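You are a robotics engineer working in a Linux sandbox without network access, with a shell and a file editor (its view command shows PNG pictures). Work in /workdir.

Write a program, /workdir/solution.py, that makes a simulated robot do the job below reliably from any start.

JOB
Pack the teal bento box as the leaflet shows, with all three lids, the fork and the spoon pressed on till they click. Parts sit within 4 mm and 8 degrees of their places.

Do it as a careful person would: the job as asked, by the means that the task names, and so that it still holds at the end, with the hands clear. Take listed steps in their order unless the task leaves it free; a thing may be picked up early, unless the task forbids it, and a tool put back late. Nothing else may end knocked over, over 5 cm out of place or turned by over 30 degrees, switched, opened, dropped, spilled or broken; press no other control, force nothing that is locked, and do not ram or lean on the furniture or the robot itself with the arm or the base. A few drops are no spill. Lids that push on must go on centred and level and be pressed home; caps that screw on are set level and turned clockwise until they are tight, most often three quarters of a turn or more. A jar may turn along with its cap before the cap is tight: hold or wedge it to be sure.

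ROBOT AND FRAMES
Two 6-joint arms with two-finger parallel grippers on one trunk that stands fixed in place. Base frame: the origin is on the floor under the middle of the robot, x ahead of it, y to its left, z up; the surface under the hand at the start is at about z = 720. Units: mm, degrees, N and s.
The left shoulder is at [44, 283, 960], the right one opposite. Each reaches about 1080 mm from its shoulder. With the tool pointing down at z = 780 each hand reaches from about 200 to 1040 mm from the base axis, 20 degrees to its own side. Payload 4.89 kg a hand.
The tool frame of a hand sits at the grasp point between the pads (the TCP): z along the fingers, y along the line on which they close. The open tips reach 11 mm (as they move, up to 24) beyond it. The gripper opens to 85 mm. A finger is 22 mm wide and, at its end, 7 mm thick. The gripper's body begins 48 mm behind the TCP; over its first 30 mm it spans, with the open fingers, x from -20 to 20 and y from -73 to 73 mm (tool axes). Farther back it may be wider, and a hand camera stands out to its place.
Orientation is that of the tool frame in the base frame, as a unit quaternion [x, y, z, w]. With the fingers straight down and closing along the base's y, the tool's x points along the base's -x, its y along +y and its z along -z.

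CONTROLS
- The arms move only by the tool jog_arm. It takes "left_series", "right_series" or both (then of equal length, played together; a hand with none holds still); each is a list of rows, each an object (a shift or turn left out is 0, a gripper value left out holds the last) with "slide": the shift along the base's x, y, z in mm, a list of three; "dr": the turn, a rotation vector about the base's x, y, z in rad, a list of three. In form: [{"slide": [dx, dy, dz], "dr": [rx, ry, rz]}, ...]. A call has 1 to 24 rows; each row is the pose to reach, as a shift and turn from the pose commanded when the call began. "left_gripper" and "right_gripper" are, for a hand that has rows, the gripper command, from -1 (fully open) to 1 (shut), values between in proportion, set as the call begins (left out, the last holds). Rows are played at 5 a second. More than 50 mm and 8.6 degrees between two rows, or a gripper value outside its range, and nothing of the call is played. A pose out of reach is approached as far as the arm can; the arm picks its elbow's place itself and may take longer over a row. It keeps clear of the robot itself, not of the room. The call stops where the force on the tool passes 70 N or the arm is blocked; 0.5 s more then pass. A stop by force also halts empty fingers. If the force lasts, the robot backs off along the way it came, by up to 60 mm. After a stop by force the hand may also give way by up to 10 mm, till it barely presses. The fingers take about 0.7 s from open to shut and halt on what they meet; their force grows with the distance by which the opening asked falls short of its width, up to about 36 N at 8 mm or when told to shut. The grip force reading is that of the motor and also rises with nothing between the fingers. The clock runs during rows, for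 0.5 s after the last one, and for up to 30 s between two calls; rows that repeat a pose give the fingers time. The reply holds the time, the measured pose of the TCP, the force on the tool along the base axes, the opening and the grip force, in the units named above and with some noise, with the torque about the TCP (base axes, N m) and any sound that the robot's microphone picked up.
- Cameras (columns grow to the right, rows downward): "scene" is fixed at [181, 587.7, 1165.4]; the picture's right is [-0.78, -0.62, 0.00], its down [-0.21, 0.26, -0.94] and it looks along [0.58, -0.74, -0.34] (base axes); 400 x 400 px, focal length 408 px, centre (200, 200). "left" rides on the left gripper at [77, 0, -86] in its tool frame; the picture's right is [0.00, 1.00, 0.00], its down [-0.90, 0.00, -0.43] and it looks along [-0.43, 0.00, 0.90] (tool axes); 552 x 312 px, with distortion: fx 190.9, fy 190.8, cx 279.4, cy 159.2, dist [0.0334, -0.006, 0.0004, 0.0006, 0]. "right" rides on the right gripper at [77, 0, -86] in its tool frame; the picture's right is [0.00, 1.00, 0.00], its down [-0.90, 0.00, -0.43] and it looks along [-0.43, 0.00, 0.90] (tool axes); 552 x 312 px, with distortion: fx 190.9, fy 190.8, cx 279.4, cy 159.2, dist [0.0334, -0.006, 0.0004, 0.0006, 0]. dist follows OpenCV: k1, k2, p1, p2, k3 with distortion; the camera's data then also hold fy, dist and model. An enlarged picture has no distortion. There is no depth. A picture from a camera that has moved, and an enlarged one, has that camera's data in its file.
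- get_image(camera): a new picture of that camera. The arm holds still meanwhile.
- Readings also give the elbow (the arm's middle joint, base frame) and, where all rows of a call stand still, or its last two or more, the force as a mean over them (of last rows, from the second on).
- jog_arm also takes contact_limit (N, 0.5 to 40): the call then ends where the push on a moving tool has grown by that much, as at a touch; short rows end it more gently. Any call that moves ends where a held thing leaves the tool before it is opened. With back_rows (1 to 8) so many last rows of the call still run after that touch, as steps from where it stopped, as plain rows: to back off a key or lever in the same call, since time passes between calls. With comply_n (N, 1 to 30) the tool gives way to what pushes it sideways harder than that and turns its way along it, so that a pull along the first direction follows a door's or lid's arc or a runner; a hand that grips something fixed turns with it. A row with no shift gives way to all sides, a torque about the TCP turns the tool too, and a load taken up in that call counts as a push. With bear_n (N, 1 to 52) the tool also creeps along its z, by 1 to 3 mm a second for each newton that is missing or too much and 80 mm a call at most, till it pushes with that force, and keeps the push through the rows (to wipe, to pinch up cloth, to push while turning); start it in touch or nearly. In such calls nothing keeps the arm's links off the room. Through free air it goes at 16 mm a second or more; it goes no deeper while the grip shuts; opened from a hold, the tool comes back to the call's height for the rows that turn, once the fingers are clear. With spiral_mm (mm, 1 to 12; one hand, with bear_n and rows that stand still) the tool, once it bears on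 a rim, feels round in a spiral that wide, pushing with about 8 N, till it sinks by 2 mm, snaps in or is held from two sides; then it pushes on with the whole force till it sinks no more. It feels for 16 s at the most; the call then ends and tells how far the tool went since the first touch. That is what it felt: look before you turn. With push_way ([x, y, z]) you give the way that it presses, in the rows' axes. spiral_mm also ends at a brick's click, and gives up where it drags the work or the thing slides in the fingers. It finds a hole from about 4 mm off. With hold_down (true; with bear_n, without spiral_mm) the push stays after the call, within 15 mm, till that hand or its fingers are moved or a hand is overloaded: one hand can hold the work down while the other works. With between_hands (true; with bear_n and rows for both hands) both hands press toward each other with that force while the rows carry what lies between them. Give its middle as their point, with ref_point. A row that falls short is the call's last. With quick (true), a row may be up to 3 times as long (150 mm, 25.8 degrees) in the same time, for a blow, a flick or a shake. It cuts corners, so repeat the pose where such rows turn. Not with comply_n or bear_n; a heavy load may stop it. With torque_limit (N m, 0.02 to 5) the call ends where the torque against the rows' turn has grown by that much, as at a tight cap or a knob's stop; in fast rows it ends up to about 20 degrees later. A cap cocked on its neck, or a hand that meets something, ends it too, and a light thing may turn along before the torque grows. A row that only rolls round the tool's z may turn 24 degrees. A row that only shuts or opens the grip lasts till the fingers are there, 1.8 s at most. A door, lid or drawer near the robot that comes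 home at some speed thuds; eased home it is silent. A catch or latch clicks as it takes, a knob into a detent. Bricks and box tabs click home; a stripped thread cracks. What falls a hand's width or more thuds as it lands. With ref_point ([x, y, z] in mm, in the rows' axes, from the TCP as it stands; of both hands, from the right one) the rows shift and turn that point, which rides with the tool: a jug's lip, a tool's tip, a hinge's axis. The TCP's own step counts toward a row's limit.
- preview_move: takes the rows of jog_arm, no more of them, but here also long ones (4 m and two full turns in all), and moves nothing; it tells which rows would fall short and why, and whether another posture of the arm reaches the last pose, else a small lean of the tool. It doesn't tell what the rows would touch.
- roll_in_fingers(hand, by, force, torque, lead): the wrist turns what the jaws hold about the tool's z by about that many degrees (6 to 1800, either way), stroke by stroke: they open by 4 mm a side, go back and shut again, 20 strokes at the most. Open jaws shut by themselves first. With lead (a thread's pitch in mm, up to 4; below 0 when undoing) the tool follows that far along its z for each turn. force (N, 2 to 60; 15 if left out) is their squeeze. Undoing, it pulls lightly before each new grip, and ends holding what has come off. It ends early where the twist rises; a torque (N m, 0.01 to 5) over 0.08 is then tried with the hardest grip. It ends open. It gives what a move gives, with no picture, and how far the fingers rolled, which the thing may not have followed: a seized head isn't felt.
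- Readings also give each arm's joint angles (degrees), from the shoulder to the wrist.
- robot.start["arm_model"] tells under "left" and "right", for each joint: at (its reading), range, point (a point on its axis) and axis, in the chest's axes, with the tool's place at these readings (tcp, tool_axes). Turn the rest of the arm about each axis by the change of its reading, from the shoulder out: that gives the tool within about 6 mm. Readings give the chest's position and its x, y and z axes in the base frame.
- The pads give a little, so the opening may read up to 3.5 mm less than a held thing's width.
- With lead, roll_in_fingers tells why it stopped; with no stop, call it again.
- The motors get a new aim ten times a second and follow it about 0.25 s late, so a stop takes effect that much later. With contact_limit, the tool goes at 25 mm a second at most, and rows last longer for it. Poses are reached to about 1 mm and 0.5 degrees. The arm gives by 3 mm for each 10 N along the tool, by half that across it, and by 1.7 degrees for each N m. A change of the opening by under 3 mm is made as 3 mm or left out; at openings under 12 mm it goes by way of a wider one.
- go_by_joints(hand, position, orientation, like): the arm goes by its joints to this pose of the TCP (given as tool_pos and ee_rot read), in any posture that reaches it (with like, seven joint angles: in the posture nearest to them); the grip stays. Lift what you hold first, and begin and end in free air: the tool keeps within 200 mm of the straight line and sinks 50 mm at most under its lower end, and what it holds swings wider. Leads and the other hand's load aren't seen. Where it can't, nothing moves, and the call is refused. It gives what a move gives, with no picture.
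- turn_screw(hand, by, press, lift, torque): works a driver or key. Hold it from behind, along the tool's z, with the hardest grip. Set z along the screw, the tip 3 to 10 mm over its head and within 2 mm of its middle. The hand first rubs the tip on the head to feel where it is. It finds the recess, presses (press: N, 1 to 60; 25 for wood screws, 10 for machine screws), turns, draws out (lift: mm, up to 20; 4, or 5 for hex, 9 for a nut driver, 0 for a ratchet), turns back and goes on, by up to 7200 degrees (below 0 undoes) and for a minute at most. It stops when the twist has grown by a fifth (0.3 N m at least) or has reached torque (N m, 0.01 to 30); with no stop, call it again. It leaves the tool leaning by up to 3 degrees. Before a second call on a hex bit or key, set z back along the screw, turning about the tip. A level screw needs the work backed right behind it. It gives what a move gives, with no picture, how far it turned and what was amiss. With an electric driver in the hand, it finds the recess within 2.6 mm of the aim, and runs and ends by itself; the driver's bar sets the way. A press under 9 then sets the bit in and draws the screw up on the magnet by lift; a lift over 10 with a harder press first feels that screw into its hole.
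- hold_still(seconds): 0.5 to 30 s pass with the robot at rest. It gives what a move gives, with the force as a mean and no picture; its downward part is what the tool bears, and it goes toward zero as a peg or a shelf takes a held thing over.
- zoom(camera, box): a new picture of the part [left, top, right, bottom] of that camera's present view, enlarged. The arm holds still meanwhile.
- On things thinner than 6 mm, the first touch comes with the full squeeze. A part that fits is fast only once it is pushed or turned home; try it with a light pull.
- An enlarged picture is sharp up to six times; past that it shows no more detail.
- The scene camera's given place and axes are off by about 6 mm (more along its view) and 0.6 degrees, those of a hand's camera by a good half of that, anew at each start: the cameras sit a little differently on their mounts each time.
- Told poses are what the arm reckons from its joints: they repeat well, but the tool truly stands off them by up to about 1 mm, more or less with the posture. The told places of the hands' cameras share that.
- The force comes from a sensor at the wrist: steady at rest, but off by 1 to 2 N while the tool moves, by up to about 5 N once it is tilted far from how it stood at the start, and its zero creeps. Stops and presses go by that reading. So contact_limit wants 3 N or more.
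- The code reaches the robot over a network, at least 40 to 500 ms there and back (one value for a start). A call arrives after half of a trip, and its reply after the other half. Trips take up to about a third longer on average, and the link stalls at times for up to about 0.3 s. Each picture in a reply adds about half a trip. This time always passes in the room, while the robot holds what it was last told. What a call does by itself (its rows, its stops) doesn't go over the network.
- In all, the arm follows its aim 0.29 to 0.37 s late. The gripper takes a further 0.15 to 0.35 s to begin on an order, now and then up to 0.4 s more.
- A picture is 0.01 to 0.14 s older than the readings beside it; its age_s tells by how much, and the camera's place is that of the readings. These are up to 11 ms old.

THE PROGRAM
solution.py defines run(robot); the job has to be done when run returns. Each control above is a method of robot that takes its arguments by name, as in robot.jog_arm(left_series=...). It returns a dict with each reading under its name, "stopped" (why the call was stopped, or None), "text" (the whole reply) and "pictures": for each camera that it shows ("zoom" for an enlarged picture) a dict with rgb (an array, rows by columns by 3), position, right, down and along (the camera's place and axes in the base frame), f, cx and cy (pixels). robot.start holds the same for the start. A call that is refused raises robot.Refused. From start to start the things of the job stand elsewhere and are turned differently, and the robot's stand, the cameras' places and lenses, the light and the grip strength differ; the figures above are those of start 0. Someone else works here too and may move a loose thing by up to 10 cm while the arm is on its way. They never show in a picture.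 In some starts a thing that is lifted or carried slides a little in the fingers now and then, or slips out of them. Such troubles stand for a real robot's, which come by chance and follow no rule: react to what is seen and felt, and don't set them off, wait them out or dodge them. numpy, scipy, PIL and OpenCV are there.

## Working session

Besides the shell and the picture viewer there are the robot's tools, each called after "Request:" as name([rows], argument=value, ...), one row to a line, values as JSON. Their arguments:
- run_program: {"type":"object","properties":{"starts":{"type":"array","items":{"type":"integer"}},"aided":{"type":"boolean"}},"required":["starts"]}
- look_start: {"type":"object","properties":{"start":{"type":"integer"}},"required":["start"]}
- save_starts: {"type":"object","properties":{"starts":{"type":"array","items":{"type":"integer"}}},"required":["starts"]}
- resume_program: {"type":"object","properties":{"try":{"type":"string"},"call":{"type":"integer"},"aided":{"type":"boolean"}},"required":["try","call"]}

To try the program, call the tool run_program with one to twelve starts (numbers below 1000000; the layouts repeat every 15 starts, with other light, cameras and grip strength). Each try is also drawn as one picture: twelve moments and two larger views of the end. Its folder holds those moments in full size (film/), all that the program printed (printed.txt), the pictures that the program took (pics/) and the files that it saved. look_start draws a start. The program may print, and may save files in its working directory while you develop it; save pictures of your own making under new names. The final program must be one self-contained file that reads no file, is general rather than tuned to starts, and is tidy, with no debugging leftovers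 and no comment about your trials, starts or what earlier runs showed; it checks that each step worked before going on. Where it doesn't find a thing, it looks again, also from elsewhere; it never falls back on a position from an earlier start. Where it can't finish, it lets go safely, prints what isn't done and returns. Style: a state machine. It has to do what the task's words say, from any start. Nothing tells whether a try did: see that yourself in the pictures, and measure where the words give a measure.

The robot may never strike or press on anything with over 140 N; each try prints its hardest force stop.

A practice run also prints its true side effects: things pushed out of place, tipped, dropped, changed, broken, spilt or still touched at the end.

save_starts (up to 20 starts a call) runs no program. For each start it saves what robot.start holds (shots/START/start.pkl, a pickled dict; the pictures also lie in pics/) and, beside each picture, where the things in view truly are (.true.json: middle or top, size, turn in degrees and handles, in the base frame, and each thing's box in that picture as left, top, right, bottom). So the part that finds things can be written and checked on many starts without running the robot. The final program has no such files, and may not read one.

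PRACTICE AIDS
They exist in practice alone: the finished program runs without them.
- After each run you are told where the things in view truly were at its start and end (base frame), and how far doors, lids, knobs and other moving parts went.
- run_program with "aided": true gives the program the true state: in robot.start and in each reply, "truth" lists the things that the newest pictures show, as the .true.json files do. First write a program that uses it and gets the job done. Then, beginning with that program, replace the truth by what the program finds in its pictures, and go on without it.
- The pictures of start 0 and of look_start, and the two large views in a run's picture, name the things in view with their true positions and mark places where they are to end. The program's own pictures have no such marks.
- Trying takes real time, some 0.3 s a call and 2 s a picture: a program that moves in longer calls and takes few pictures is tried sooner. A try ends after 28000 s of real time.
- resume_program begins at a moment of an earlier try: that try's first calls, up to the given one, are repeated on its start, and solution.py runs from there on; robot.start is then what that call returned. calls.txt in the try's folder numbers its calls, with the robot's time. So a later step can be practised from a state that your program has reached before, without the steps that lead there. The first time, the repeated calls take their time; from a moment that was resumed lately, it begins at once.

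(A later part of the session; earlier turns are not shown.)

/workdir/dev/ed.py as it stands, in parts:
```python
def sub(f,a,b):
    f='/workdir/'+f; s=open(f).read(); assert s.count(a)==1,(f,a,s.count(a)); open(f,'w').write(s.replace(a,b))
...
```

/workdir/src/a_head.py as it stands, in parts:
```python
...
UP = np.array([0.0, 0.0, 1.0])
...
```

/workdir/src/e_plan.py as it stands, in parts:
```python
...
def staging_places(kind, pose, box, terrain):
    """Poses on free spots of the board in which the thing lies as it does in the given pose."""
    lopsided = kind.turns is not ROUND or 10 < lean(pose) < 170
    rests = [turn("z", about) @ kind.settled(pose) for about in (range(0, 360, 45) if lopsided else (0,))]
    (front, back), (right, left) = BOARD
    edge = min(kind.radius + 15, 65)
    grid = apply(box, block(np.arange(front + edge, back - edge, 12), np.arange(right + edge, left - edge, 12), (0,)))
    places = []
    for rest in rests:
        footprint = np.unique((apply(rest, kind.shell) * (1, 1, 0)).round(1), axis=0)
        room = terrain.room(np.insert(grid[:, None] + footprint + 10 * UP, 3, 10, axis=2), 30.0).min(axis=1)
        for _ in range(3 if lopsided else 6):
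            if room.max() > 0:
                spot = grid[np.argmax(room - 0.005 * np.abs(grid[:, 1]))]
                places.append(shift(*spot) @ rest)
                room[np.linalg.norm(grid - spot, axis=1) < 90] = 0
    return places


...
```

```bash
cd /workdir; cat dev/dbg.py; cat dev/lib.py; cat dev/t1.py; cat dev/t7.py; cat dev/x_stop.py; cat dev/build.sh dev/ed.py dev/lg.sh dev/vf.py; grep -n "def staging_places" -A25 dev/src_019/e_plan.py
```

```text
# ---- development only ----
import pickle as _pk, re as _re, time as _time
_shots=[]; _fits=[]; _log=open('log.txt','w'); _S={}
def _p(*a):
    print('%4d'%_S['r'].n,*a,file=_log,flush=True)
_picture=Hand.picture
class _Spy:
    def __init__(s,r): s._r=r; s.start=r.start; s.Refused=r.Refused; s.last=r.start; s.n=0; s.truth={}; _S['r']=s
    def __getattr__(s,k):
        f=getattr(s._r,k)
        def g(**kw):
            s.last=r=f(**kw); s.n+=1
            if k=='zoom' and 'heard' in r['text']: _p('   ZOOM heard',[l for l in r['text'].split('\n') if 'heard' in l])
            if k!='zoom':
                h='left' if 'left_series' in kw else 'right'
                extra=[l for l in r['text'].split('\n') if l and not _re.match(r'(t:|left_|right_|chest|truth|\w+ joints allow)',l)]
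                if extra or 'contact_limit' in kw or 'bear_n' in kw or (_S.get('state') in ('grasp','release') and len(kw.get(h+'_series',()))==4):
                    _p('    ',h[0],{a:b for a,b in kw.items() if 'series' not in a and 'gripper' not in a},np.array(r[h+'_tool_pos']),'F',np.array(r[h+'_contact_force']),'w',r[h+'_grip_width'],r[h+'_grasp_force'],_re.sub(r'\(\w+ hand\)|; the commanded pose is now the measured one|the force on the tool changed by as much as was asked|: ; the commanded pose now lies.*got|; the commanded pose now lies.*got','',' | '.join(extra))[:300])
            return r
        return g
def _pic(self,*b):
    v=_picture(self,*b); p=dict(self.robot.last['pictures']['zoom'])
    p['jpg']=cv2.imencode('.png',np.asarray(p.pop('rgb')))[1]
    v.no=len(_shots)
    _shots.append(dict(p=p,pos=v.tool[:3,3].copy(),mount=self.mount.copy(),white=self.white,w=self.width,hand=self.name,call=self.robot.n,truth=self.robot.last.get('truth'),state=_S.get('state')))
    return v
Hand.picture=_pic
_kinds={k:v for k,v in list(globals().items()) if isinstance(v,Kind)}
def _oname(o): return next((k for k,v in _kinds.items() if v.outline is o),'BOX')
def _desc(a,b):
    return '%s rot %s'%(b[:3,3]-a[:3,3],np.degrees(turn_between(a,b)))
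_fit=fit
def fit(outline,pose,views,spread,reach,*a,**k):
    r=_fit(outline,pose,views,spread,reach,*a,**k)
    if _S.get('state') not in ('survey','seek_box'):
        _fits.append(dict(kind=_oname(outline),start=pose,pose=r.pose,views=[v.no for v in views],match=r.match,state=_S.get('state'),step=_S.get('step')))
        if _S.get('deep',0)==0: _p('     fit#%d'%(len(_fits)-1),_oname(outline),[v.no for v in views],'m %.2f sh %.2f'%(r.match,r.shown),r.pose[:3,3],'lean %.1f'%lean(r.pose),'d',_desc(pose,r.pose))
    return r
def _quiet(name):
    f=globals()[name]
    def g(*a,**k):
        n=len(_fits); _S['deep']=1
        try: r=f(*a,**k)
        finally: _S['deep']=0
        F=_fits[n:]; i=next((j for j,x in enumerate(F) if x['match']==r.match and (name!='measure' or x['pose'] is r.pose)),0)
        if F: _p('     fit#%d'%(n+i),name,F[i]['views'],'m',' '.join(('*' if j==i else '')+'%.0f'%(100*x['match']) for j,x in enumerate(F)),'sh %.2f'%r.shown,F[i]['pose'][:3,3],'lean %.1f'%lean(F[i]['pose']),'d',_desc(a[1] if name=='measure' else F[0]['start'],F[i]['pose']))
        return r
    globals()[name]=g
_quiet('measure'); _quiet('measure_held')
_search=search_pose; _searches=[]
def search_pose(kind,spot,views,terrain,levels):
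    P=_S['packer']; _searches.append(dict(kind=next(k for k,v in _kinds.items() if v is kind),spot=spot,views=[v.no for v in views],box=P.hand.box,levels=levels,call=P.robot.n,
        others=[(next(k for k,v in _kinds.items() if v is t.kind),t.pose) for t in P.things if t is not P.thing and not t.vague]))
    return _search(kind,spot,views,terrain,levels)
def _wrap(name):
    f=getattr(Packer,name)
    def g(self):
        _S['state']=name; _S['packer']=self; _S['step']=self.step.name if self.step else ''; t=_time.process_time()
        if name not in('choose','judge'): _p(name)
        try: nxt=f(self)
        except Exception as e:
            _p('  !!',repr(e)); raise
        finally:
            if _time.process_time()-t>4: _p('  cpu %.0fs'%(_time.process_time()-t))
        if name=='choose' and nxt in(self.sight,self.grasp):
            m=self.move; _p('=====',self.step.name,'try',self.step.tries,'LR'[m.side<0],'cost %.1f'%m.cost,'staged'*m.staged,('PASS w%.0f%s'%(m.onward.width,'s'*m.onward.staged) if m.onward else ''),'w',m.width,'room %.1f'%m.room,'tilt %.0f %.0f'%(lean(self.thing.pose@m.grasp@DOWN),lean(m.place@m.grasp@DOWN)),self.thing.middle)
        if name=='survey': _p('  found',[(t.kind.name[:6],*t.middle.round().astype(int).tolist()) for t in self.things if not t.packed and (t.vague or self.surveys==1)])
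        if name=='calibrate_cameras':
            for h in self.hands.values(): _p(h.name,h.mount[:3],np.degrees(h.mount[3:6]),100*h.mount[6:],h.box[:3,3],heading(h.box))
        
        if name=='release': _p('  left at',_desc(self.move.place,self.thing.pose))
        if name=='judge': _p('  judged',self.thing.kind.name,np.array(self.errors_of(self.thing,self.step)) if self.thing.kind is self.step.kind else '',self.thing.packed,'->',nxt.__name__)
        if name=='examine':
            th=self.thing; T=[t for t in self.robot.last.get('truth') or _shots[-1]['truth'] or [] if 'centre' in t]; T=sorted(T,key=lambda t:np.linalg.norm(t['centre']-th.middle)+100*(th.kind.name.split()[-1] not in t['name']))
            _p('  examined',th.kind.name,nxt.__name__,th.middle,'lean %.0f'%lean(th.pose),'TRUE',*([T[0][k] for k in('name','centre','tilt','yaw')] if T else ''))
        if name in('make_room','put_aside','recover'): _p('  ->',nxt and nxt.__name__,self.thing and self.thing.kind.name)
        if name=='inspect': _p('  undone',[s.name for s in self.steps if s.thing is None][:3])
        if _S.get('stop') and _S['stop'](self,name): return None
        return nxt
    g.__name__=name; setattr(Packer,name,g)
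for _n in ('seek_box calibrate_cameras survey choose sight grasp carry set_down release press check recover finish inspect make_room put_aside examine judge hand_over').split():
    if hasattr(Packer,_n): _wrap(_n)
_run=run
def run(robot):
    np.set_printoptions(precision=1,suppress=True,linewidth=200)
    _S['r']=spy=_Spy(robot); import os; _p(os.getcwd())
    try: _run(spy)
    finally: _pk.dump(_shots,open('shots.pkl','wb')); _pk.dump(_fits,open('fits.pkl','wb')); _pk.dump(_searches,open('searches.pkl','wb')); _log.close()
import pickle,sys,numpy as np,cv2
np.set_printoptions(precision=2,suppress=True,linewidth=160)
import glob
for _f in sorted(glob.glob('/workdir/src/[a-y]_*.py')): exec(compile(open(_f).read(),_f,'exec'))
def load(run): return pickle.load(open(f'/workdir/runs/{run}/pics.pkl','rb'))
def draw(view,outline,pose,reach=2,s=1):
    im=(np.clip(view.rgb,0,1)*255).astype('u1')[...,::-1].copy()
    im[view.clear<1]=im[view.clear<1]//2+np.array([60,0,60],'u1')
    im=cv2.resize(im,None,fx=s,fy=s)
    sp,_,_=outline_points(outline,pose,view)
    for u in view.project(apply(pose,sp)): cv2.circle(im,tuple(int(round((a+.5)*s-.5)) for a in u),0,(255,255,255),1+(s>1))
    e=find_edges(outline,pose,view,reach)
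    for u in e['pixels']: cv2.circle(im,tuple(int(round((a+.5)*s-.5)) for a in u),0,(0,0,0),1)
    return im
def grid(ims,n,out='/tmp/m.png'):
    H=max(i.shape[0] for i in ims);W=max(i.shape[1] for i in ims)
    o=np.zeros((H*((len(ims)+n-1)//n),W*n,3),np.uint8)
    for k,i in enumerate(ims): o[k//n*H:k//n*H+i.shape[0],k%n*W:k%n*W+i.shape[1]]=i
    cv2.imwrite(out,o)
def mortho(view,pose,xr,yr,s=4,grid=10):
    import ortho
    p=dict(position=view.eye,right=view.pose[:3,0],down=view.pose[:3,1],along=view.pose[:3,2],f=view.focal,cx=view.centre[0]+.5,cy=view.centre[1]+.5,rgb=(np.clip(view.rgb,0,1)*255).astype('u1'))
    return ortho.ortho(p,pose[:3,3],pose[:3,0],pose[:3,1],xr,yr,s,grid)
def shapefit(mk,shape0,sspread,pose0,pspread,views,mount=None,reaches=(10,6,3,1.5,1,1),mspread=None):
    """fit shape params + pose (+ mount); outline points are re-linearised via the shape's numeric derivative"""
    ns=len(shape0); x=np.r_[np.zeros(6),shape0,mount if mount is not None else []]
    prior=np.r_[np.zeros(6),shape0,np.zeros(6) if mount is not None else []]
    sp=np.r_[pspread,sspread,([4,4,4,.01,.01,.01] if mspread is None else mspread) if mount is not None else []]
    for reach in reaches:
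        if mount is not None:
            for v in views: v.set_mount(x[-6:])
        o=mk(*x[6:6+ns]); pose=nudged(pose0,x[:6])
        E=[find_edges(o,pose,v,reach) for v in views]
        V0=np.vstack(list(o.bodies)+list(o.loops)); D=[]
        for k in range(ns):
            y=x[6:6+ns].copy(); y[k]+=1e-3; o2=mk(*y); D.append((np.vstack(list(o2.bodies)+list(o2.loops))-V0)/1e-3)
        DE=[]
        for e in E:
            d=np.linalg.norm(e['spots'][:,None]-V0,axis=2)
            # on a segment between two vertices: find the pair
            W=np.zeros_like(d)
            for i in range(len(d)):
                c=np.argsort(d[i])[:min(len(V0),250)]; a=c[0]
                u=V0[c]-V0[a]; L=np.linalg.norm(u,axis=1)+1e-9; t=np.clip(u@(e['spots'][i]-V0[a])/L**2,0,1)
                r=np.linalg.norm(V0[a]+t[:,None]*u-e['spots'][i],axis=1); j=np.argmin(r)
                W[i,a]+=1-t[j]; W[i,c[j]]+=t[j]
            DE.append(np.array([W@dk for dk in D]).reshape(ns,len(d),3))
        x0=x.copy()
        def err(x):
            out=[]
            for v,e,de in zip(views,E,DE):
                if mount is not None: v.set_mount(x[-6:])
                e2=dict(e); e2['spots']=e['spots']+np.tensordot(x[6:6+ns]-x0[6:6+ns],de,1)
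                out.append(edge_errors(e2,nudged(pose0,x[:6]),v))
            return np.concatenate(out)
        x=solve(err,x,sp,reach/2,prior)
    r=err(x)
    return nudged(pose0,x[:6]),x[6:6+ns],x[6+ns:],(np.median(abs(r)),len(r),sum(e['seen'] for e in E))
M0=np.r_[-1.05,-0.05,-4.3,np.radians([.125,-.37,-.18]),0.0005]
def mkview(p,h='right',m=M0,white=np.ones(3)):
    v=View(p,p['state'][h+'_tool_pos'],m,white); v.w=p['state'][h+'_grip_width']; return v
def tri(vs,px):
    A=np.zeros((3,3));b=np.zeros(3);L=[]
    for v,u in zip(vs,px):
        d=unit(v.pose[:3,:3]@np.r_[(np.array(u)-v.centre)/v.focal,1]); Q=np.eye(3)-np.outer(d,d); A+=Q;b+=Q@v.eye;L.append((Q,v.eye))
    x=np.linalg.solve(A,b); return x,[round(float(np.linalg.norm(Q@(x-e))),2) for Q,e in L]
def shots(run):
    out=[]
    for s in pickle.load(open(f'/workdir/runs/{run}/shots.pkl','rb')):
        p=dict(s['p']); p['rgb']=cv2.imdecode(p['jpg'],1)
        v=View(p,s['pos'],s['mount'],s['white']); v.width=s['w']; v.hand=s['hand']; v.call=s['call']; v.truth=s['truth']
        for body in finger_bodies(v.width): v.hide(apply(v.tool,body),1.5)
        out.append(v)
    return out
def show(v):
    im=(np.clip(v.rgb,0,1)*255).astype('u1')[...,::-1].copy(); im[v.clear<1]=im[v.clear<1]//2+np.array([60,0,60],'u1'); return im
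import sys,json,time; sys.path.insert(0,'/workdir/dev')
from lib import *
NAMES={'divider':DIVIDER,'tofu':TOFU_POT,'pepper':PEPPER_POT,'pot lid':POT_LID,'carrot':CARROT_CUP,'broccoli':BROCCOLI_CUP,'wrap':WRAP,'pick':PICK,'bento lid':BIG_LID,'ice':ICE_PACK,'fork':FORK,'spoon':SPOON}
def layout(s):
    T={}
    for f in glob.glob(f'shots/{s}/pics/*.true.json'):
        d=json.load(open(f)); d=d if isinstance(d,list) else d.get('things',d)
        for t in d: T[(t['name'],tuple(t.get('centre',t.get('top',()))))]=t
    th=[]
    for t in T.values():
        k=[v for n,v in NAMES.items() if n in t['name']]
        if not k or 'pusher' in t['name']: continue
        k=k[0]; c=np.array(t['centre']); y=t['yaw']
        if k is DIVIDER: R=turn('z',y+90)
        elif k is PICK: R=turn('z',y-90)@turn('y',90)
        elif k is BIG_LID: R=turn('z',y+180)
        elif k in(FORK,SPOON): R=turn('z',y+180)
        else: R=turn('z',y)
        p=shift(*c)@R@shift(*-k.middle)
        if k is not PICK and t['tilt']>2: p[2,3]=729
        if k is PICK: p[2,3]=(735.35 if c[2]>730 else 726.35)
        elif k not in (FORK,SPOON): p[2,3]=729 if p[2,3]>724 else 720
        th.append(Thing(k,p))
    f=[t for t in th if t.kind is FORK]
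    d=[t for t in th if t.kind is DIVIDER]
    B=shift(f[0].middle[0]+100,f[0].middle[1]+276,729) if f else shift(d[0].middle[0]-20,min(t.middle[1] for t in d)-360,729)
    return B,th
if __name__=='__main__':
  for s in map(int,sys.argv[1:]):
    B,th=layout(s); L=B@shift(z=42.7)@turn('z',90)
    S=[(DIVIDER,B@shift(0,-37,3)),(DIVIDER,B@shift(0,37,3)),(PEPPER_POT,B@shift(37,-75,3)),(TOFU_POT,B@shift(-37,-75,3)),(POT_LID,B@shift(37,-75,24.3)),(POT_LID,B@shift(-37,-75,24.3)),(CARROT_CUP,B@shift(37,0,3)),(BROCCOLI_CUP,B@shift(-37,0,3)),(WRAP,B@shift(37,75,3)),(WRAP,B@shift(-37,75,3)),(PICK,B@shift(37,75,15)),(PICK,B@shift(-37,75,15)),(BIG_LID,L),(ICE_PACK,L@shift(0,-49,11)),(FORK,L@shift(-1,32,15)),(SPOON,L@shift(-1,64,15))]
    out=[];t0=time.time()
    for k,pl in S:
        c=[t for t in th if t.kind is k and not t.packed]
        if not c: out.append(k.name[:5]+':?'); th.append(Thing(k,pl,True)); continue
        ms=[(plan_move(k,t.pose,pl,B,Terrain(B,[o for o in th if o is not t])),t) for t in c]
        ms=[m for m in ms if m[0]]
        if not ms: out.append(k.name[:5]+':NONE'); t=c[0]
        else:
            m,t=min(ms,key=lambda m:m[0].cost)
            out.append('%s:%s%.0f%s/%.0f'%(k.name[:5],'LR'[m.side<0],m.cost,'s'*m.staged,lean(m.place@m.grasp@DOWN))+'/%.1f'%rate_poses(m.side,(m.place@m.grasp)[None],m.width+LEAVING_GAP,Terrain(B,[o for o in th if o is not t]))[1][0])
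        t.pose=pl@shift(z=-8*(k is PICK));t.packed=True
    print(s,B[:2,3],'%.0fs'%(time.time()-t0),' '.join(out),flush=True)
import sys; sys.path.insert(0,'/workdir/dev')
from t1 import *
for s in (2,6):
    B,th=layout(s)
    for k,pl,poses in ((DIVIDER,B@shift(0,-37,4),[B@shift(0,10,8)@DIVIDER.settled(ON_SIDE), B@shift(5,-20,8)@DIVIDER.settled(turn('y',-15)@turn('x',-90)),B@shift(0,-200,0)@turn('z',70)@DIVIDER.settled(ON_SIDE)]),
                 (PEPPER_POT,B@shift(37,-75,4),[B@shift(0,10,8)@PEPPER_POT.settled(LYING),B@shift(0,10,8)@PEPPER_POT.settled(OVERTURNED),B@shift(-130,-120,0)@PEPPER_POT.settled(OVERTURNED)]),
                 (POT_LID,B@shift(37,-75,26),[B@shift(-130,-120,0)@POT_LID.settled(OVERTURNED),B@shift(0,10,8)@POT_LID.settled(OVERTURNED)]),
                 (SPOON,B@shift(z=42.7)@turn('z',90)@shift(-1,64,15),[B@shift(-130,-120,0)@SPOON.settled(OVERTURNED)]),
                 (ICE_PACK,B@shift(z=42.7)@turn('z',90)@shift(0,-49,11),[B@shift(-130,-120,0)@ICE_PACK.settled(ON_SIDE)])):
        ter=Terrain(B,[t for t in th if t.kind is not k and t.middle[1]>B[1,3]+130])
        for p in poses:
            t0=time.time(); m=plan_move(k,p,pl,B,ter)
            d=m and ('LR'[m.side<0],round(m.cost),m.width,'st'*m.staged,'tilt %.0f'%tilt_of(p@m.grasp))
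            if m and m.onward: d+=('PASS','st'*m.onward.staged,'meet %.0f %.0f'%(tilt_of(m.place@m.grasp),tilt_of(m.place@m.onward.grasp)),m.place[:3,3].round(),'final %.0f'%tilt_of(m.onward.place@m.onward.grasp),m.grasp[:3,3].round(),m.onward.grasp[:3,3].round())
            print(s,k.name,round(lean(p)),'%.0fs'%(time.time()-t0),*(d or ['None']),flush=True)
def _stop(self,name):
    if name=='choose' and self.step and self.step.kind is WRAP: WRAP.squeeze=4 if self.step.name.startswith('back') else 6
    if name=='check' and not self.thing.packed and not self.move.staged and (self.presses>=2 or self.step.tries>=3):
        _p('  SKIP'); self.step.thing=self.thing; self.thing.packed=True; _S['skip']=1
    return self.troubles>=2 or (self.step is not None and self.step.tries>=4)
_S['stop']=_stop
#!/bin/bash
cd /workdir; cat src/[a-y]_*.py > solution.py
[ "$1" = final ] || cat dev/dbg.py $1 >> solution.py
python -m py_compile solution.py && wc -l solution.py; rm -rf __pycache__
def sub(f,a,b):
    f='/workdir/'+f; s=open(f).read(); assert s.count(a)==1,(f,a,s.count(a)); open(f,'w').write(s.replace(a,b))
def cut(f,a,b,new):
    f='/workdir/'+f; s=open(f).read(); i=s.index(a); j=s.index(b,i) if b else len(s); open(f,'w').write(s[:i]+new+s[j:])
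#!/bin/bash
# lg.sh run [from] [to]
awk -v a=${2:-0} -v b=${3:-99999} '$1>=a && $1<=b' /workdir/runs/$1/log.txt | grep -vE '^ *[0-9]+ (sight|grasp|carry|set_down|release|check)$' | sed -E 's/ +/ /g; s/\[ /[/g; s/ \]/]/g; s/\{.contact_limit.: ([0-9.]+)\}/cl\1/; s/ \{\}//; s/stopped in //' | cut -c1-${W:-170}
import sys; sys.path.insert(0,'/workdir/dev')
from lib import *
# vf.py run fitno...   draws the fits ; 'sN' = plain shot N
run=sys.argv[1]; V=shots(run); F=pickle.load(open(f'/workdir/runs/{run}/fits.pkl','rb')); ims=[]
for a in sys.argv[2:]:
    if a[0]=='s': im=show(V[int(a[1:])]); cv2.putText(im,a,(3,12),0,.45,(0,0,255),1); ims.append(im); continue
    f=F[int(a)]; o=BOX if f['kind']=='BOX' else globals()[f['kind']].outline
    for n in f['views']:
        im=draw(V[n],o,f['pose']); cv2.putText(im,f'{a}:{n}',(3,12),0,.45,(0,0,255),1); ims.append(im)
grid(ims,3)
156:def staging_places(kind, box, terrain):
157-    """Poses on free spots of the board in which the thing may be set down between two moves."""
158-    if kind is DIVIDER:
159-        return []
160-    if kind is PICK:
161-        rests = [turn("z", about) @ shift(x=-kind.middle[2]) @ laid_down(kind) for about in range(0, 360, 60)]
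162-    else:
163-        rests = [turn("z", about) for about in range(0, 360 // len(kind.turns), 45)]
164-    (front, back), (right, left) = BOARD
165-    edge = min(kind.radius + 5, 65)
166-    grid = apply(box, block(np.arange(front + edge, back - edge, 12), np.arange(right + edge, left - edge, 12), (0,)))
167-    low, high = kind.points.min(axis=0), kind.points.max(axis=0)
168-    places = []
169-    for rest in rests:
170-        footprint = apply(rest, shell(*zip(low, high), 16)) * (1, 1, 0)
171-        balls = np.insert(grid[:, None] + np.unique(footprint.round(1), axis=0) + 10 * UP, 3, 8, axis=2)
172-        room = terrain.room(balls, 30.0).min(axis=1)
173-        for _ in range(max(3, 6 // len(rests))):
174-            if room.max() > 0:
175-                spot = grid[np.argmax(room - 0.005 * np.abs(grid[:, 1]))]
176-                places.append(shift(*spot) @ rest)
177-                room[np.linalg.norm(grid - spot, axis=1) < 90] = 0
178-    return places
179-
180-
181-def plan_move(kind, pose, place, box, terrain, sides=(1, -1)):
```

```bash
cd /workdir; python - <<'E'
import sys; sys.path.insert(0,'dev')
from ed import *
sub('src/e_plan.py',"footprint + 10 * UP, 3, 10, axis=2)","footprint + 10 * UP, 3, 8, axis=2)")
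sub('src/e_plan.py',"edge = min(kind.radius + 15, 65)","edge = min(kind.radius + 10, 65)")
E
(timeout 500 python dev/t1.py 0 1 2 3 4 5 6 7 > /tmp/a.txt 2>&1 &  timeout 500 python dev/t1.py 8 9 10 11 12 13 14 > /tmp/b.txt 2>&1; wait); cat /tmp/a.txt /tmp/b.txt
```

```text
0 [ 797. -180.] 36s divid:R5/24/14.0 divid:L4/16/14.0 peppe:R7/16/4.2 tofu :L11/16/2.3 pot l:R9/0/2.3 pot l:R10/0/2.3 carro:R5/0/4.2 brocc:R6/0/4.2 wrap:R4/0/6.6 wrap:R4/0/6.6 pick:L16s/0/14.0 pick:R16s/0/14.0 big l:R3/0/14.0 ice p:R9/8/5.0 fork:R6/8/4.5 spoon:R6/8/4.1
1 [ 847. -130.] 30s divid:L7/24/14.0 divid:L4/16/14.0 peppe:R9/24/3.7 tofu :L11/16/2.3 pot l:R9/0/2.3 pot l:R10/8/2.1 carro:R5/0/4.2 brocc:L9/8/2.6 wrap:R4/8/6.1 wrap:L4/0/6.4 pick:L16s/0/14.0 pick:L16s/0/14.0 big l:R3/0/14.0 ice p:R5/8/5.0 fork:R6/8/4.5 spoon:R6/8/4.1
2 [797. -30.] 17s divid:L3/0/14.0 divid:L3/0/14.0 peppe:L6/16/4.2 tofu :L5/0/4.7 pot l:R9/0/2.3 pot l:L9/0/2.3 carro:L6/0/4.2 brocc:L5/0/4.2 wrap:L4/0/6.6 wrap:R4/0/6.6 pick:L14/34/14.0 pick:R18s/2/14.0 big l:R3/0/14.0 ice p:R5/0/5.0 fork:R6/8/4.5 spoon:L6/8/4.1
3 [797. -80.] 20s divid:L3/8/14.0 divid:L3/0/14.0 peppe:L7/16/4.2 tofu :L7/8/3.2 pot l:R9/0/2.3 pot l:R8/0/2.3 carro:R6/8/3.4 brocc:L5/0/4.2 wrap:L4/0/6.6 wrap:R4/0/6.6 pick:R13/34/14.0 pick:R16s/0/14.0 big l:R3/0/14.0 ice p:R5/0/5.0 fork:R6/8/4.5 spoon:R6/8/4.1
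4 [847. -30.] 19s divid:L4/16/14.0 divid:L3/8/14.0 peppe:L8/24/3.7 tofu :L7/8/3.2 pot l:R9/0/2.3 pot l:L12/8/1.4 carro:L8/16/2.9 brocc:L5/0/4.2 wrap:L5/8/5.1 wrap:L4/0/6.4 pick:L12/34/14.0 pick:L17s/0/14.0 big l:R3/0/14.0 ice p:R7/16/5.0 fork:R6/8/4.5 spoon:R6/8/4.1
5 [897. -80.] 16s divid:L7/32/14.0 divid:L5/16/14.0 peppe:L11s/16/14.0 tofu :L10s/24/14.0 pot l:R10/8/2.1 pot l:R14/16/1.8 carro:R8/16/2.9 brocc:L10/8/2.6 wrap:R7/24/4.6 wrap:R5/8/4.6 pick:R12/34/14.0 pick:R21s/0/14.0 big l:R4/16/14.0 ice p:R12/32/5.0 fork:R6/0/4.5 spoon:R6/8/4.1
6 [ 897. -180.] 12s divid:R13/32/11.2 divid:L9/32/14.0 peppe:R5/0/4.7 tofu :R5/0/4.7 pot l:R9/0/2.3 pot l:L14s/32/14.0 carro:R7/8/3.4 brocc:R9/16/2.9 wrap:R6/8/6.1 wrap:R5/8/6.1 pick:R12/34/14.0 pick:R18s/1/14.0 big l:R3/0/14.0 ice p:R8/8/5.0 fork:R6/8/4.5 spoon:R6/8/4.1
7 [ 897. -130.] 14s divid:L10/32/14.0 divid:L6/24/14.0 peppe:R13/32/3.5 tofu :L12s/24/13.9 pot l:R9/8/2.1 pot l:R10/8/2.1 carro:R9/16/2.9 brocc:R12/24/2.8 wrap:R6/16/5.0 wrap:L6/8/4.5 pick:R12/34/14.0 pick:R16s/0/14.0 big l:R3/8/14.0 ice p:R10/24/5.0 fork:R6/8/4.5 spoon:R6/8/4.1
8 [797. -30.] 22s divid:L3/0/14.0 divid:L3/8/14.0 peppe:R5/0/4.7 tofu :L6/8/4.3 pot l:R9/0/2.3 pot l:L8/0/2.3 carro:L6/0/4.2 brocc:L5/0/4.2 wrap:L4/0/6.6 wrap:L4/0/6.4 pick:R12/34/14.0 pick:L16/34/14.0 big l:R3/0/14.0 ice p:R5/0/5.0 fork:R6/8/4.5 spoon:L6/8/4.1
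9 [897. -30.] 38s divid:L5/24/14.0 divid:L4/16/14.0 peppe:L12/32/3.5 tofu :L11/16/2.3 pot l:R12/16/1.8 pot l:L13s/0/14.0 carro:L10/24/2.8 brocc:L8/8/2.6 wrap:L7/16/3.8 wrap:L4/0/6.4 pick:L16s/0/14.0 pick:R16s/0/14.0 big l:R10s/8/14.0 ice p:R17/32/5.0 fork:R6/8/4.5 spoon:R6/0/4.1
10 [847. -30.] 3s divid:L4/16/14.0 divid:L3/8/14.0 peppe:L8/24/3.7 tofu :L7/8/3.2 pot l:R9/0/2.3 pot l:R8/0/2.3 carro:L8/16/2.9 brocc:L5/0/4.2 wrap:L5/8/5.1 wrap:L4/0/6.4 pick:L11/34/14.0 pick:R12/34/14.0 big l:R3/0/14.0 ice p:R10/16/5.0 fork:R6/8/4.5 spoon:R6/8/4.1
11 [897. -80.] 20s divid:L7/32/14.0 divid:L5/16/14.0 peppe:R8/24/3.7 tofu :L10s/24/14.0 pot l:R9/8/2.1 pot l:R9/0/2.3 carro:R8/16/2.9 brocc:L10/8/2.6 wrap:R7/24/4.6 wrap:R5/8/4.6 pick:L16s/0/14.0 pick:R17s/16/14.0 big l:R4/16/14.0 ice p:R12/32/5.0 fork:R6/0/4.5 spoon:R6/8/4.1
12 [797. -30.] 28s divid:L3/0/14.0 divid:L3/0/14.0 peppe:L6/16/4.2 tofu :L5/0/4.7 pot l:R9/0/2.3 pot l:L8/0/2.3 carro:R5/0/4.2 brocc:L5/0/4.2 wrap:L4/0/6.6 wrap:R4/0/6.6 pick:L16s/0/14.0 pick:L17s/2/14.0 big l:R3/0/14.0 ice p:R5/0/5.0 fork:R6/8/4.5 spoon:L6/8/4.1
13 [ 797. -130.] 32s divid:L4/16/14.0 divid:L3/8/14.0 peppe:R8/24/3.7 tofu :L8/8/3.2 pot l:R9/0/2.3 pot l:R8/0/2.3 carro:R5/0/4.2 brocc:L6/0/4.2 wrap:R4/8/6.1 wrap:L4/0/6.4 pick:L16s/0/14.0 pick:L18s/1/14.0 big l:R3/0/14.0 ice p:R5/0/5.0 fork:R6/8/4.5 spoon:R6/8/4.1
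14 [797.  20.] 3s divid:L3/0/14.0 divid:L3/0/14.0 peppe:L5/8/4.3 tofu :L7/16/4.2 pot l:R9/0/2.1 pot l:L8/0/2.3 carro:L5/0/4.2 brocc:L5/0/4.2 wrap:L4/0/6.6 wrap:L4/0/6.6 pick:R12/34/14.0 pick:? big l:R3/0/14.0 ice p:L5/0/5.0 fork:R6/8/4.5 spoon:L6/8/4.1
```

```bash
cd /workdir; (timeout 400 python dev/t7.py > /tmp/a.txt 2>&1 & timeout 400 python dev/t4.py > /tmp/b.txt 2>&1; wait); cat /tmp/a.txt; cat dev/t4.py; cut -c1-250 /tmp/b.txt | head -30
```

```text
2 divider 90 0s L 12 36  tilt 8 PASS  meet 44 44 [635.  72. 774.] final 16 [29. 23. 18.] [-4.  0. 45.]
2 divider 90 0s R 12 36  tilt 1 PASS  meet 45 45 [641. -69. 766.] final 0 [ 40. -24.  18.] [ 0.  0. 43.]
2 divider 90 0s R 13 36  tilt 8 PASS  meet 44 44 [657. -76. 766.] final 16 [ 1. 23. 18.] [-32.   0.  45.]
2 pepper pot 90 2s R 13 47  tilt 8 PASS st meet 41 41 [657.  44. 772.] final 0 [-12.   0.  25.] [-0.  0. 37.]
2 pepper pot 180 2s L 21 42.6  tilt 32 PASS st meet 55 55 [660. -44. 794.] final 40 [-5. -3. -8.] [-6.  0. 39.]
2 pepper pot 180 2s L 21 42.6  tilt 32 PASS st meet 55 55 [660. -44. 794.] final 40 [-5. -3. -8.] [-6.  0. 39.]
2 pot lid 180 2s L 21 53.6  tilt 32 PASS st meet 57 57 [658. -55. 795.] final 40 [ -3.  -3. -15.] [-5.  0. 24.]
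2 pot lid 180 2s L 21 53.6  tilt 32 PASS st meet 57 57 [658. -55. 795.] final 40 [ -3.  -2. -15.] [-5.  1. 24.]
2 spoon 180 1s R 19 13  tilt 32 PASS  meet 58 58 [657.  -3. 793.] final 32 [ -7.   0. -18.] [19.  0. 24.]
2 ice pack 90 1s L 13 18  tilt 8 PASS  meet 46 46 [656.  64. 776.] final 8 [17. 26.  9.] [-17.   0.  30.]
6 divider 90 0s L 16 36  tilt 32 PASS  meet 43 43 [755. -48. 767.] final 8 [-31.  24.  18.] [12.  0. 44.]
6 divider 90 0s R 19 36  tilt 15 PASS  meet 45 45 [756. -21. 763.] final 40 [ -0. -21.  18.] [-50.   0.  44.]
6 divider 90 0s R 20 36  tilt 8 PASS  meet 42 42 [764. -17. 762.] final 40 [ 1. 23. 18.] [-50.   0.  44.]
6 pepper pot 90 1s R 15 47  tilt 0 PASS st meet 45 45 [750.  42. 773.] final 16 [-10.   0.  24.] [-0.  3. 39.]
6 pepper pot 180 1s R 21 42.6  tilt 40 PASS st meet 55 55 [754. -75. 792.] final 32 [-7. -0. -7.] [-5.  3. 40.]
6 pepper pot 180 1s R 21 42.6  tilt 40 PASS st meet 55 55 [754. -75. 792.] final 32 [-7. -0. -7.] [-5.  3. 40.]
6 pot lid 180 1s R 21 53.6  tilt 40 PASS st meet 57 57 [756.  -4. 794.] final 32 [ -5.  -0. -14.] [-3.  3. 24.]
6 pot lid 180 1s R 21 53.6  tilt 40 PASS st meet 57 57 [756.  -4. 794.] final 32 [ -5.  -0. -14.] [-3.  3. 24.]
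6 spoon 180 1s R 19 13  tilt 32 PASS  meet 54 54 [757.  57. 792.] final 40 [ -7.   0. -18.] [21. -0. 24.]
6 ice pack 90 1s L 18 18  tilt 32 PASS  meet 39 39 [765.   3. 763.] final 24 [-52.  27.   9.] [-4.  0. 31.]
import sys,time; sys.path.insert(0,'/workdir/dev')
from lib import *
from t1 import NAMES
for run in sys.argv[1:]:
  V=shots(run); vs=[V[i] for i in (6,7,8,9,15,16,17,18)]
  T={}
  for v in V:
    for t in v.truth or []: T[(t['name'],tuple(t.get('centre',())))]=t
  f=[t for t in T.values() if 'fork' in t['name']][0]
  B=shift(f['centre'][0]+100,f['centre'][1]+276,729)
  t0=time.time(); M=TableMap(vs,B,[])
  for k in SEARCH_ORDER: M.find(k,sum(s.kind is k for s in leaflet_steps()))
  o=[]
  for th in M.things:
    tr=np.array([t['centre'] for t in T.values() if any(k is th.kind and nm in t['name'] for nm,k in NAMES.items())])
    o.append('%s %.0f'%(th.kind.name,np.linalg.norm(th.middle-tr,axis=1).min()))
  print(len(o),'%.0fs'%(time.time()-t0),', '.join(o))
```

```bash
cd /workdir; cat > dev/x_stop.py <<'E'
def _stop(self,name):
    return self.troubles>=6 or (self.step is not None and self.step.tries>=7) or self.robot.n>1000
_S['stop']=_stop
E
dev/build.sh dev/x_stop.py; python -m pyflakes solution.py 2>/dev/null | head
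```

```text
1974 solution.py
```

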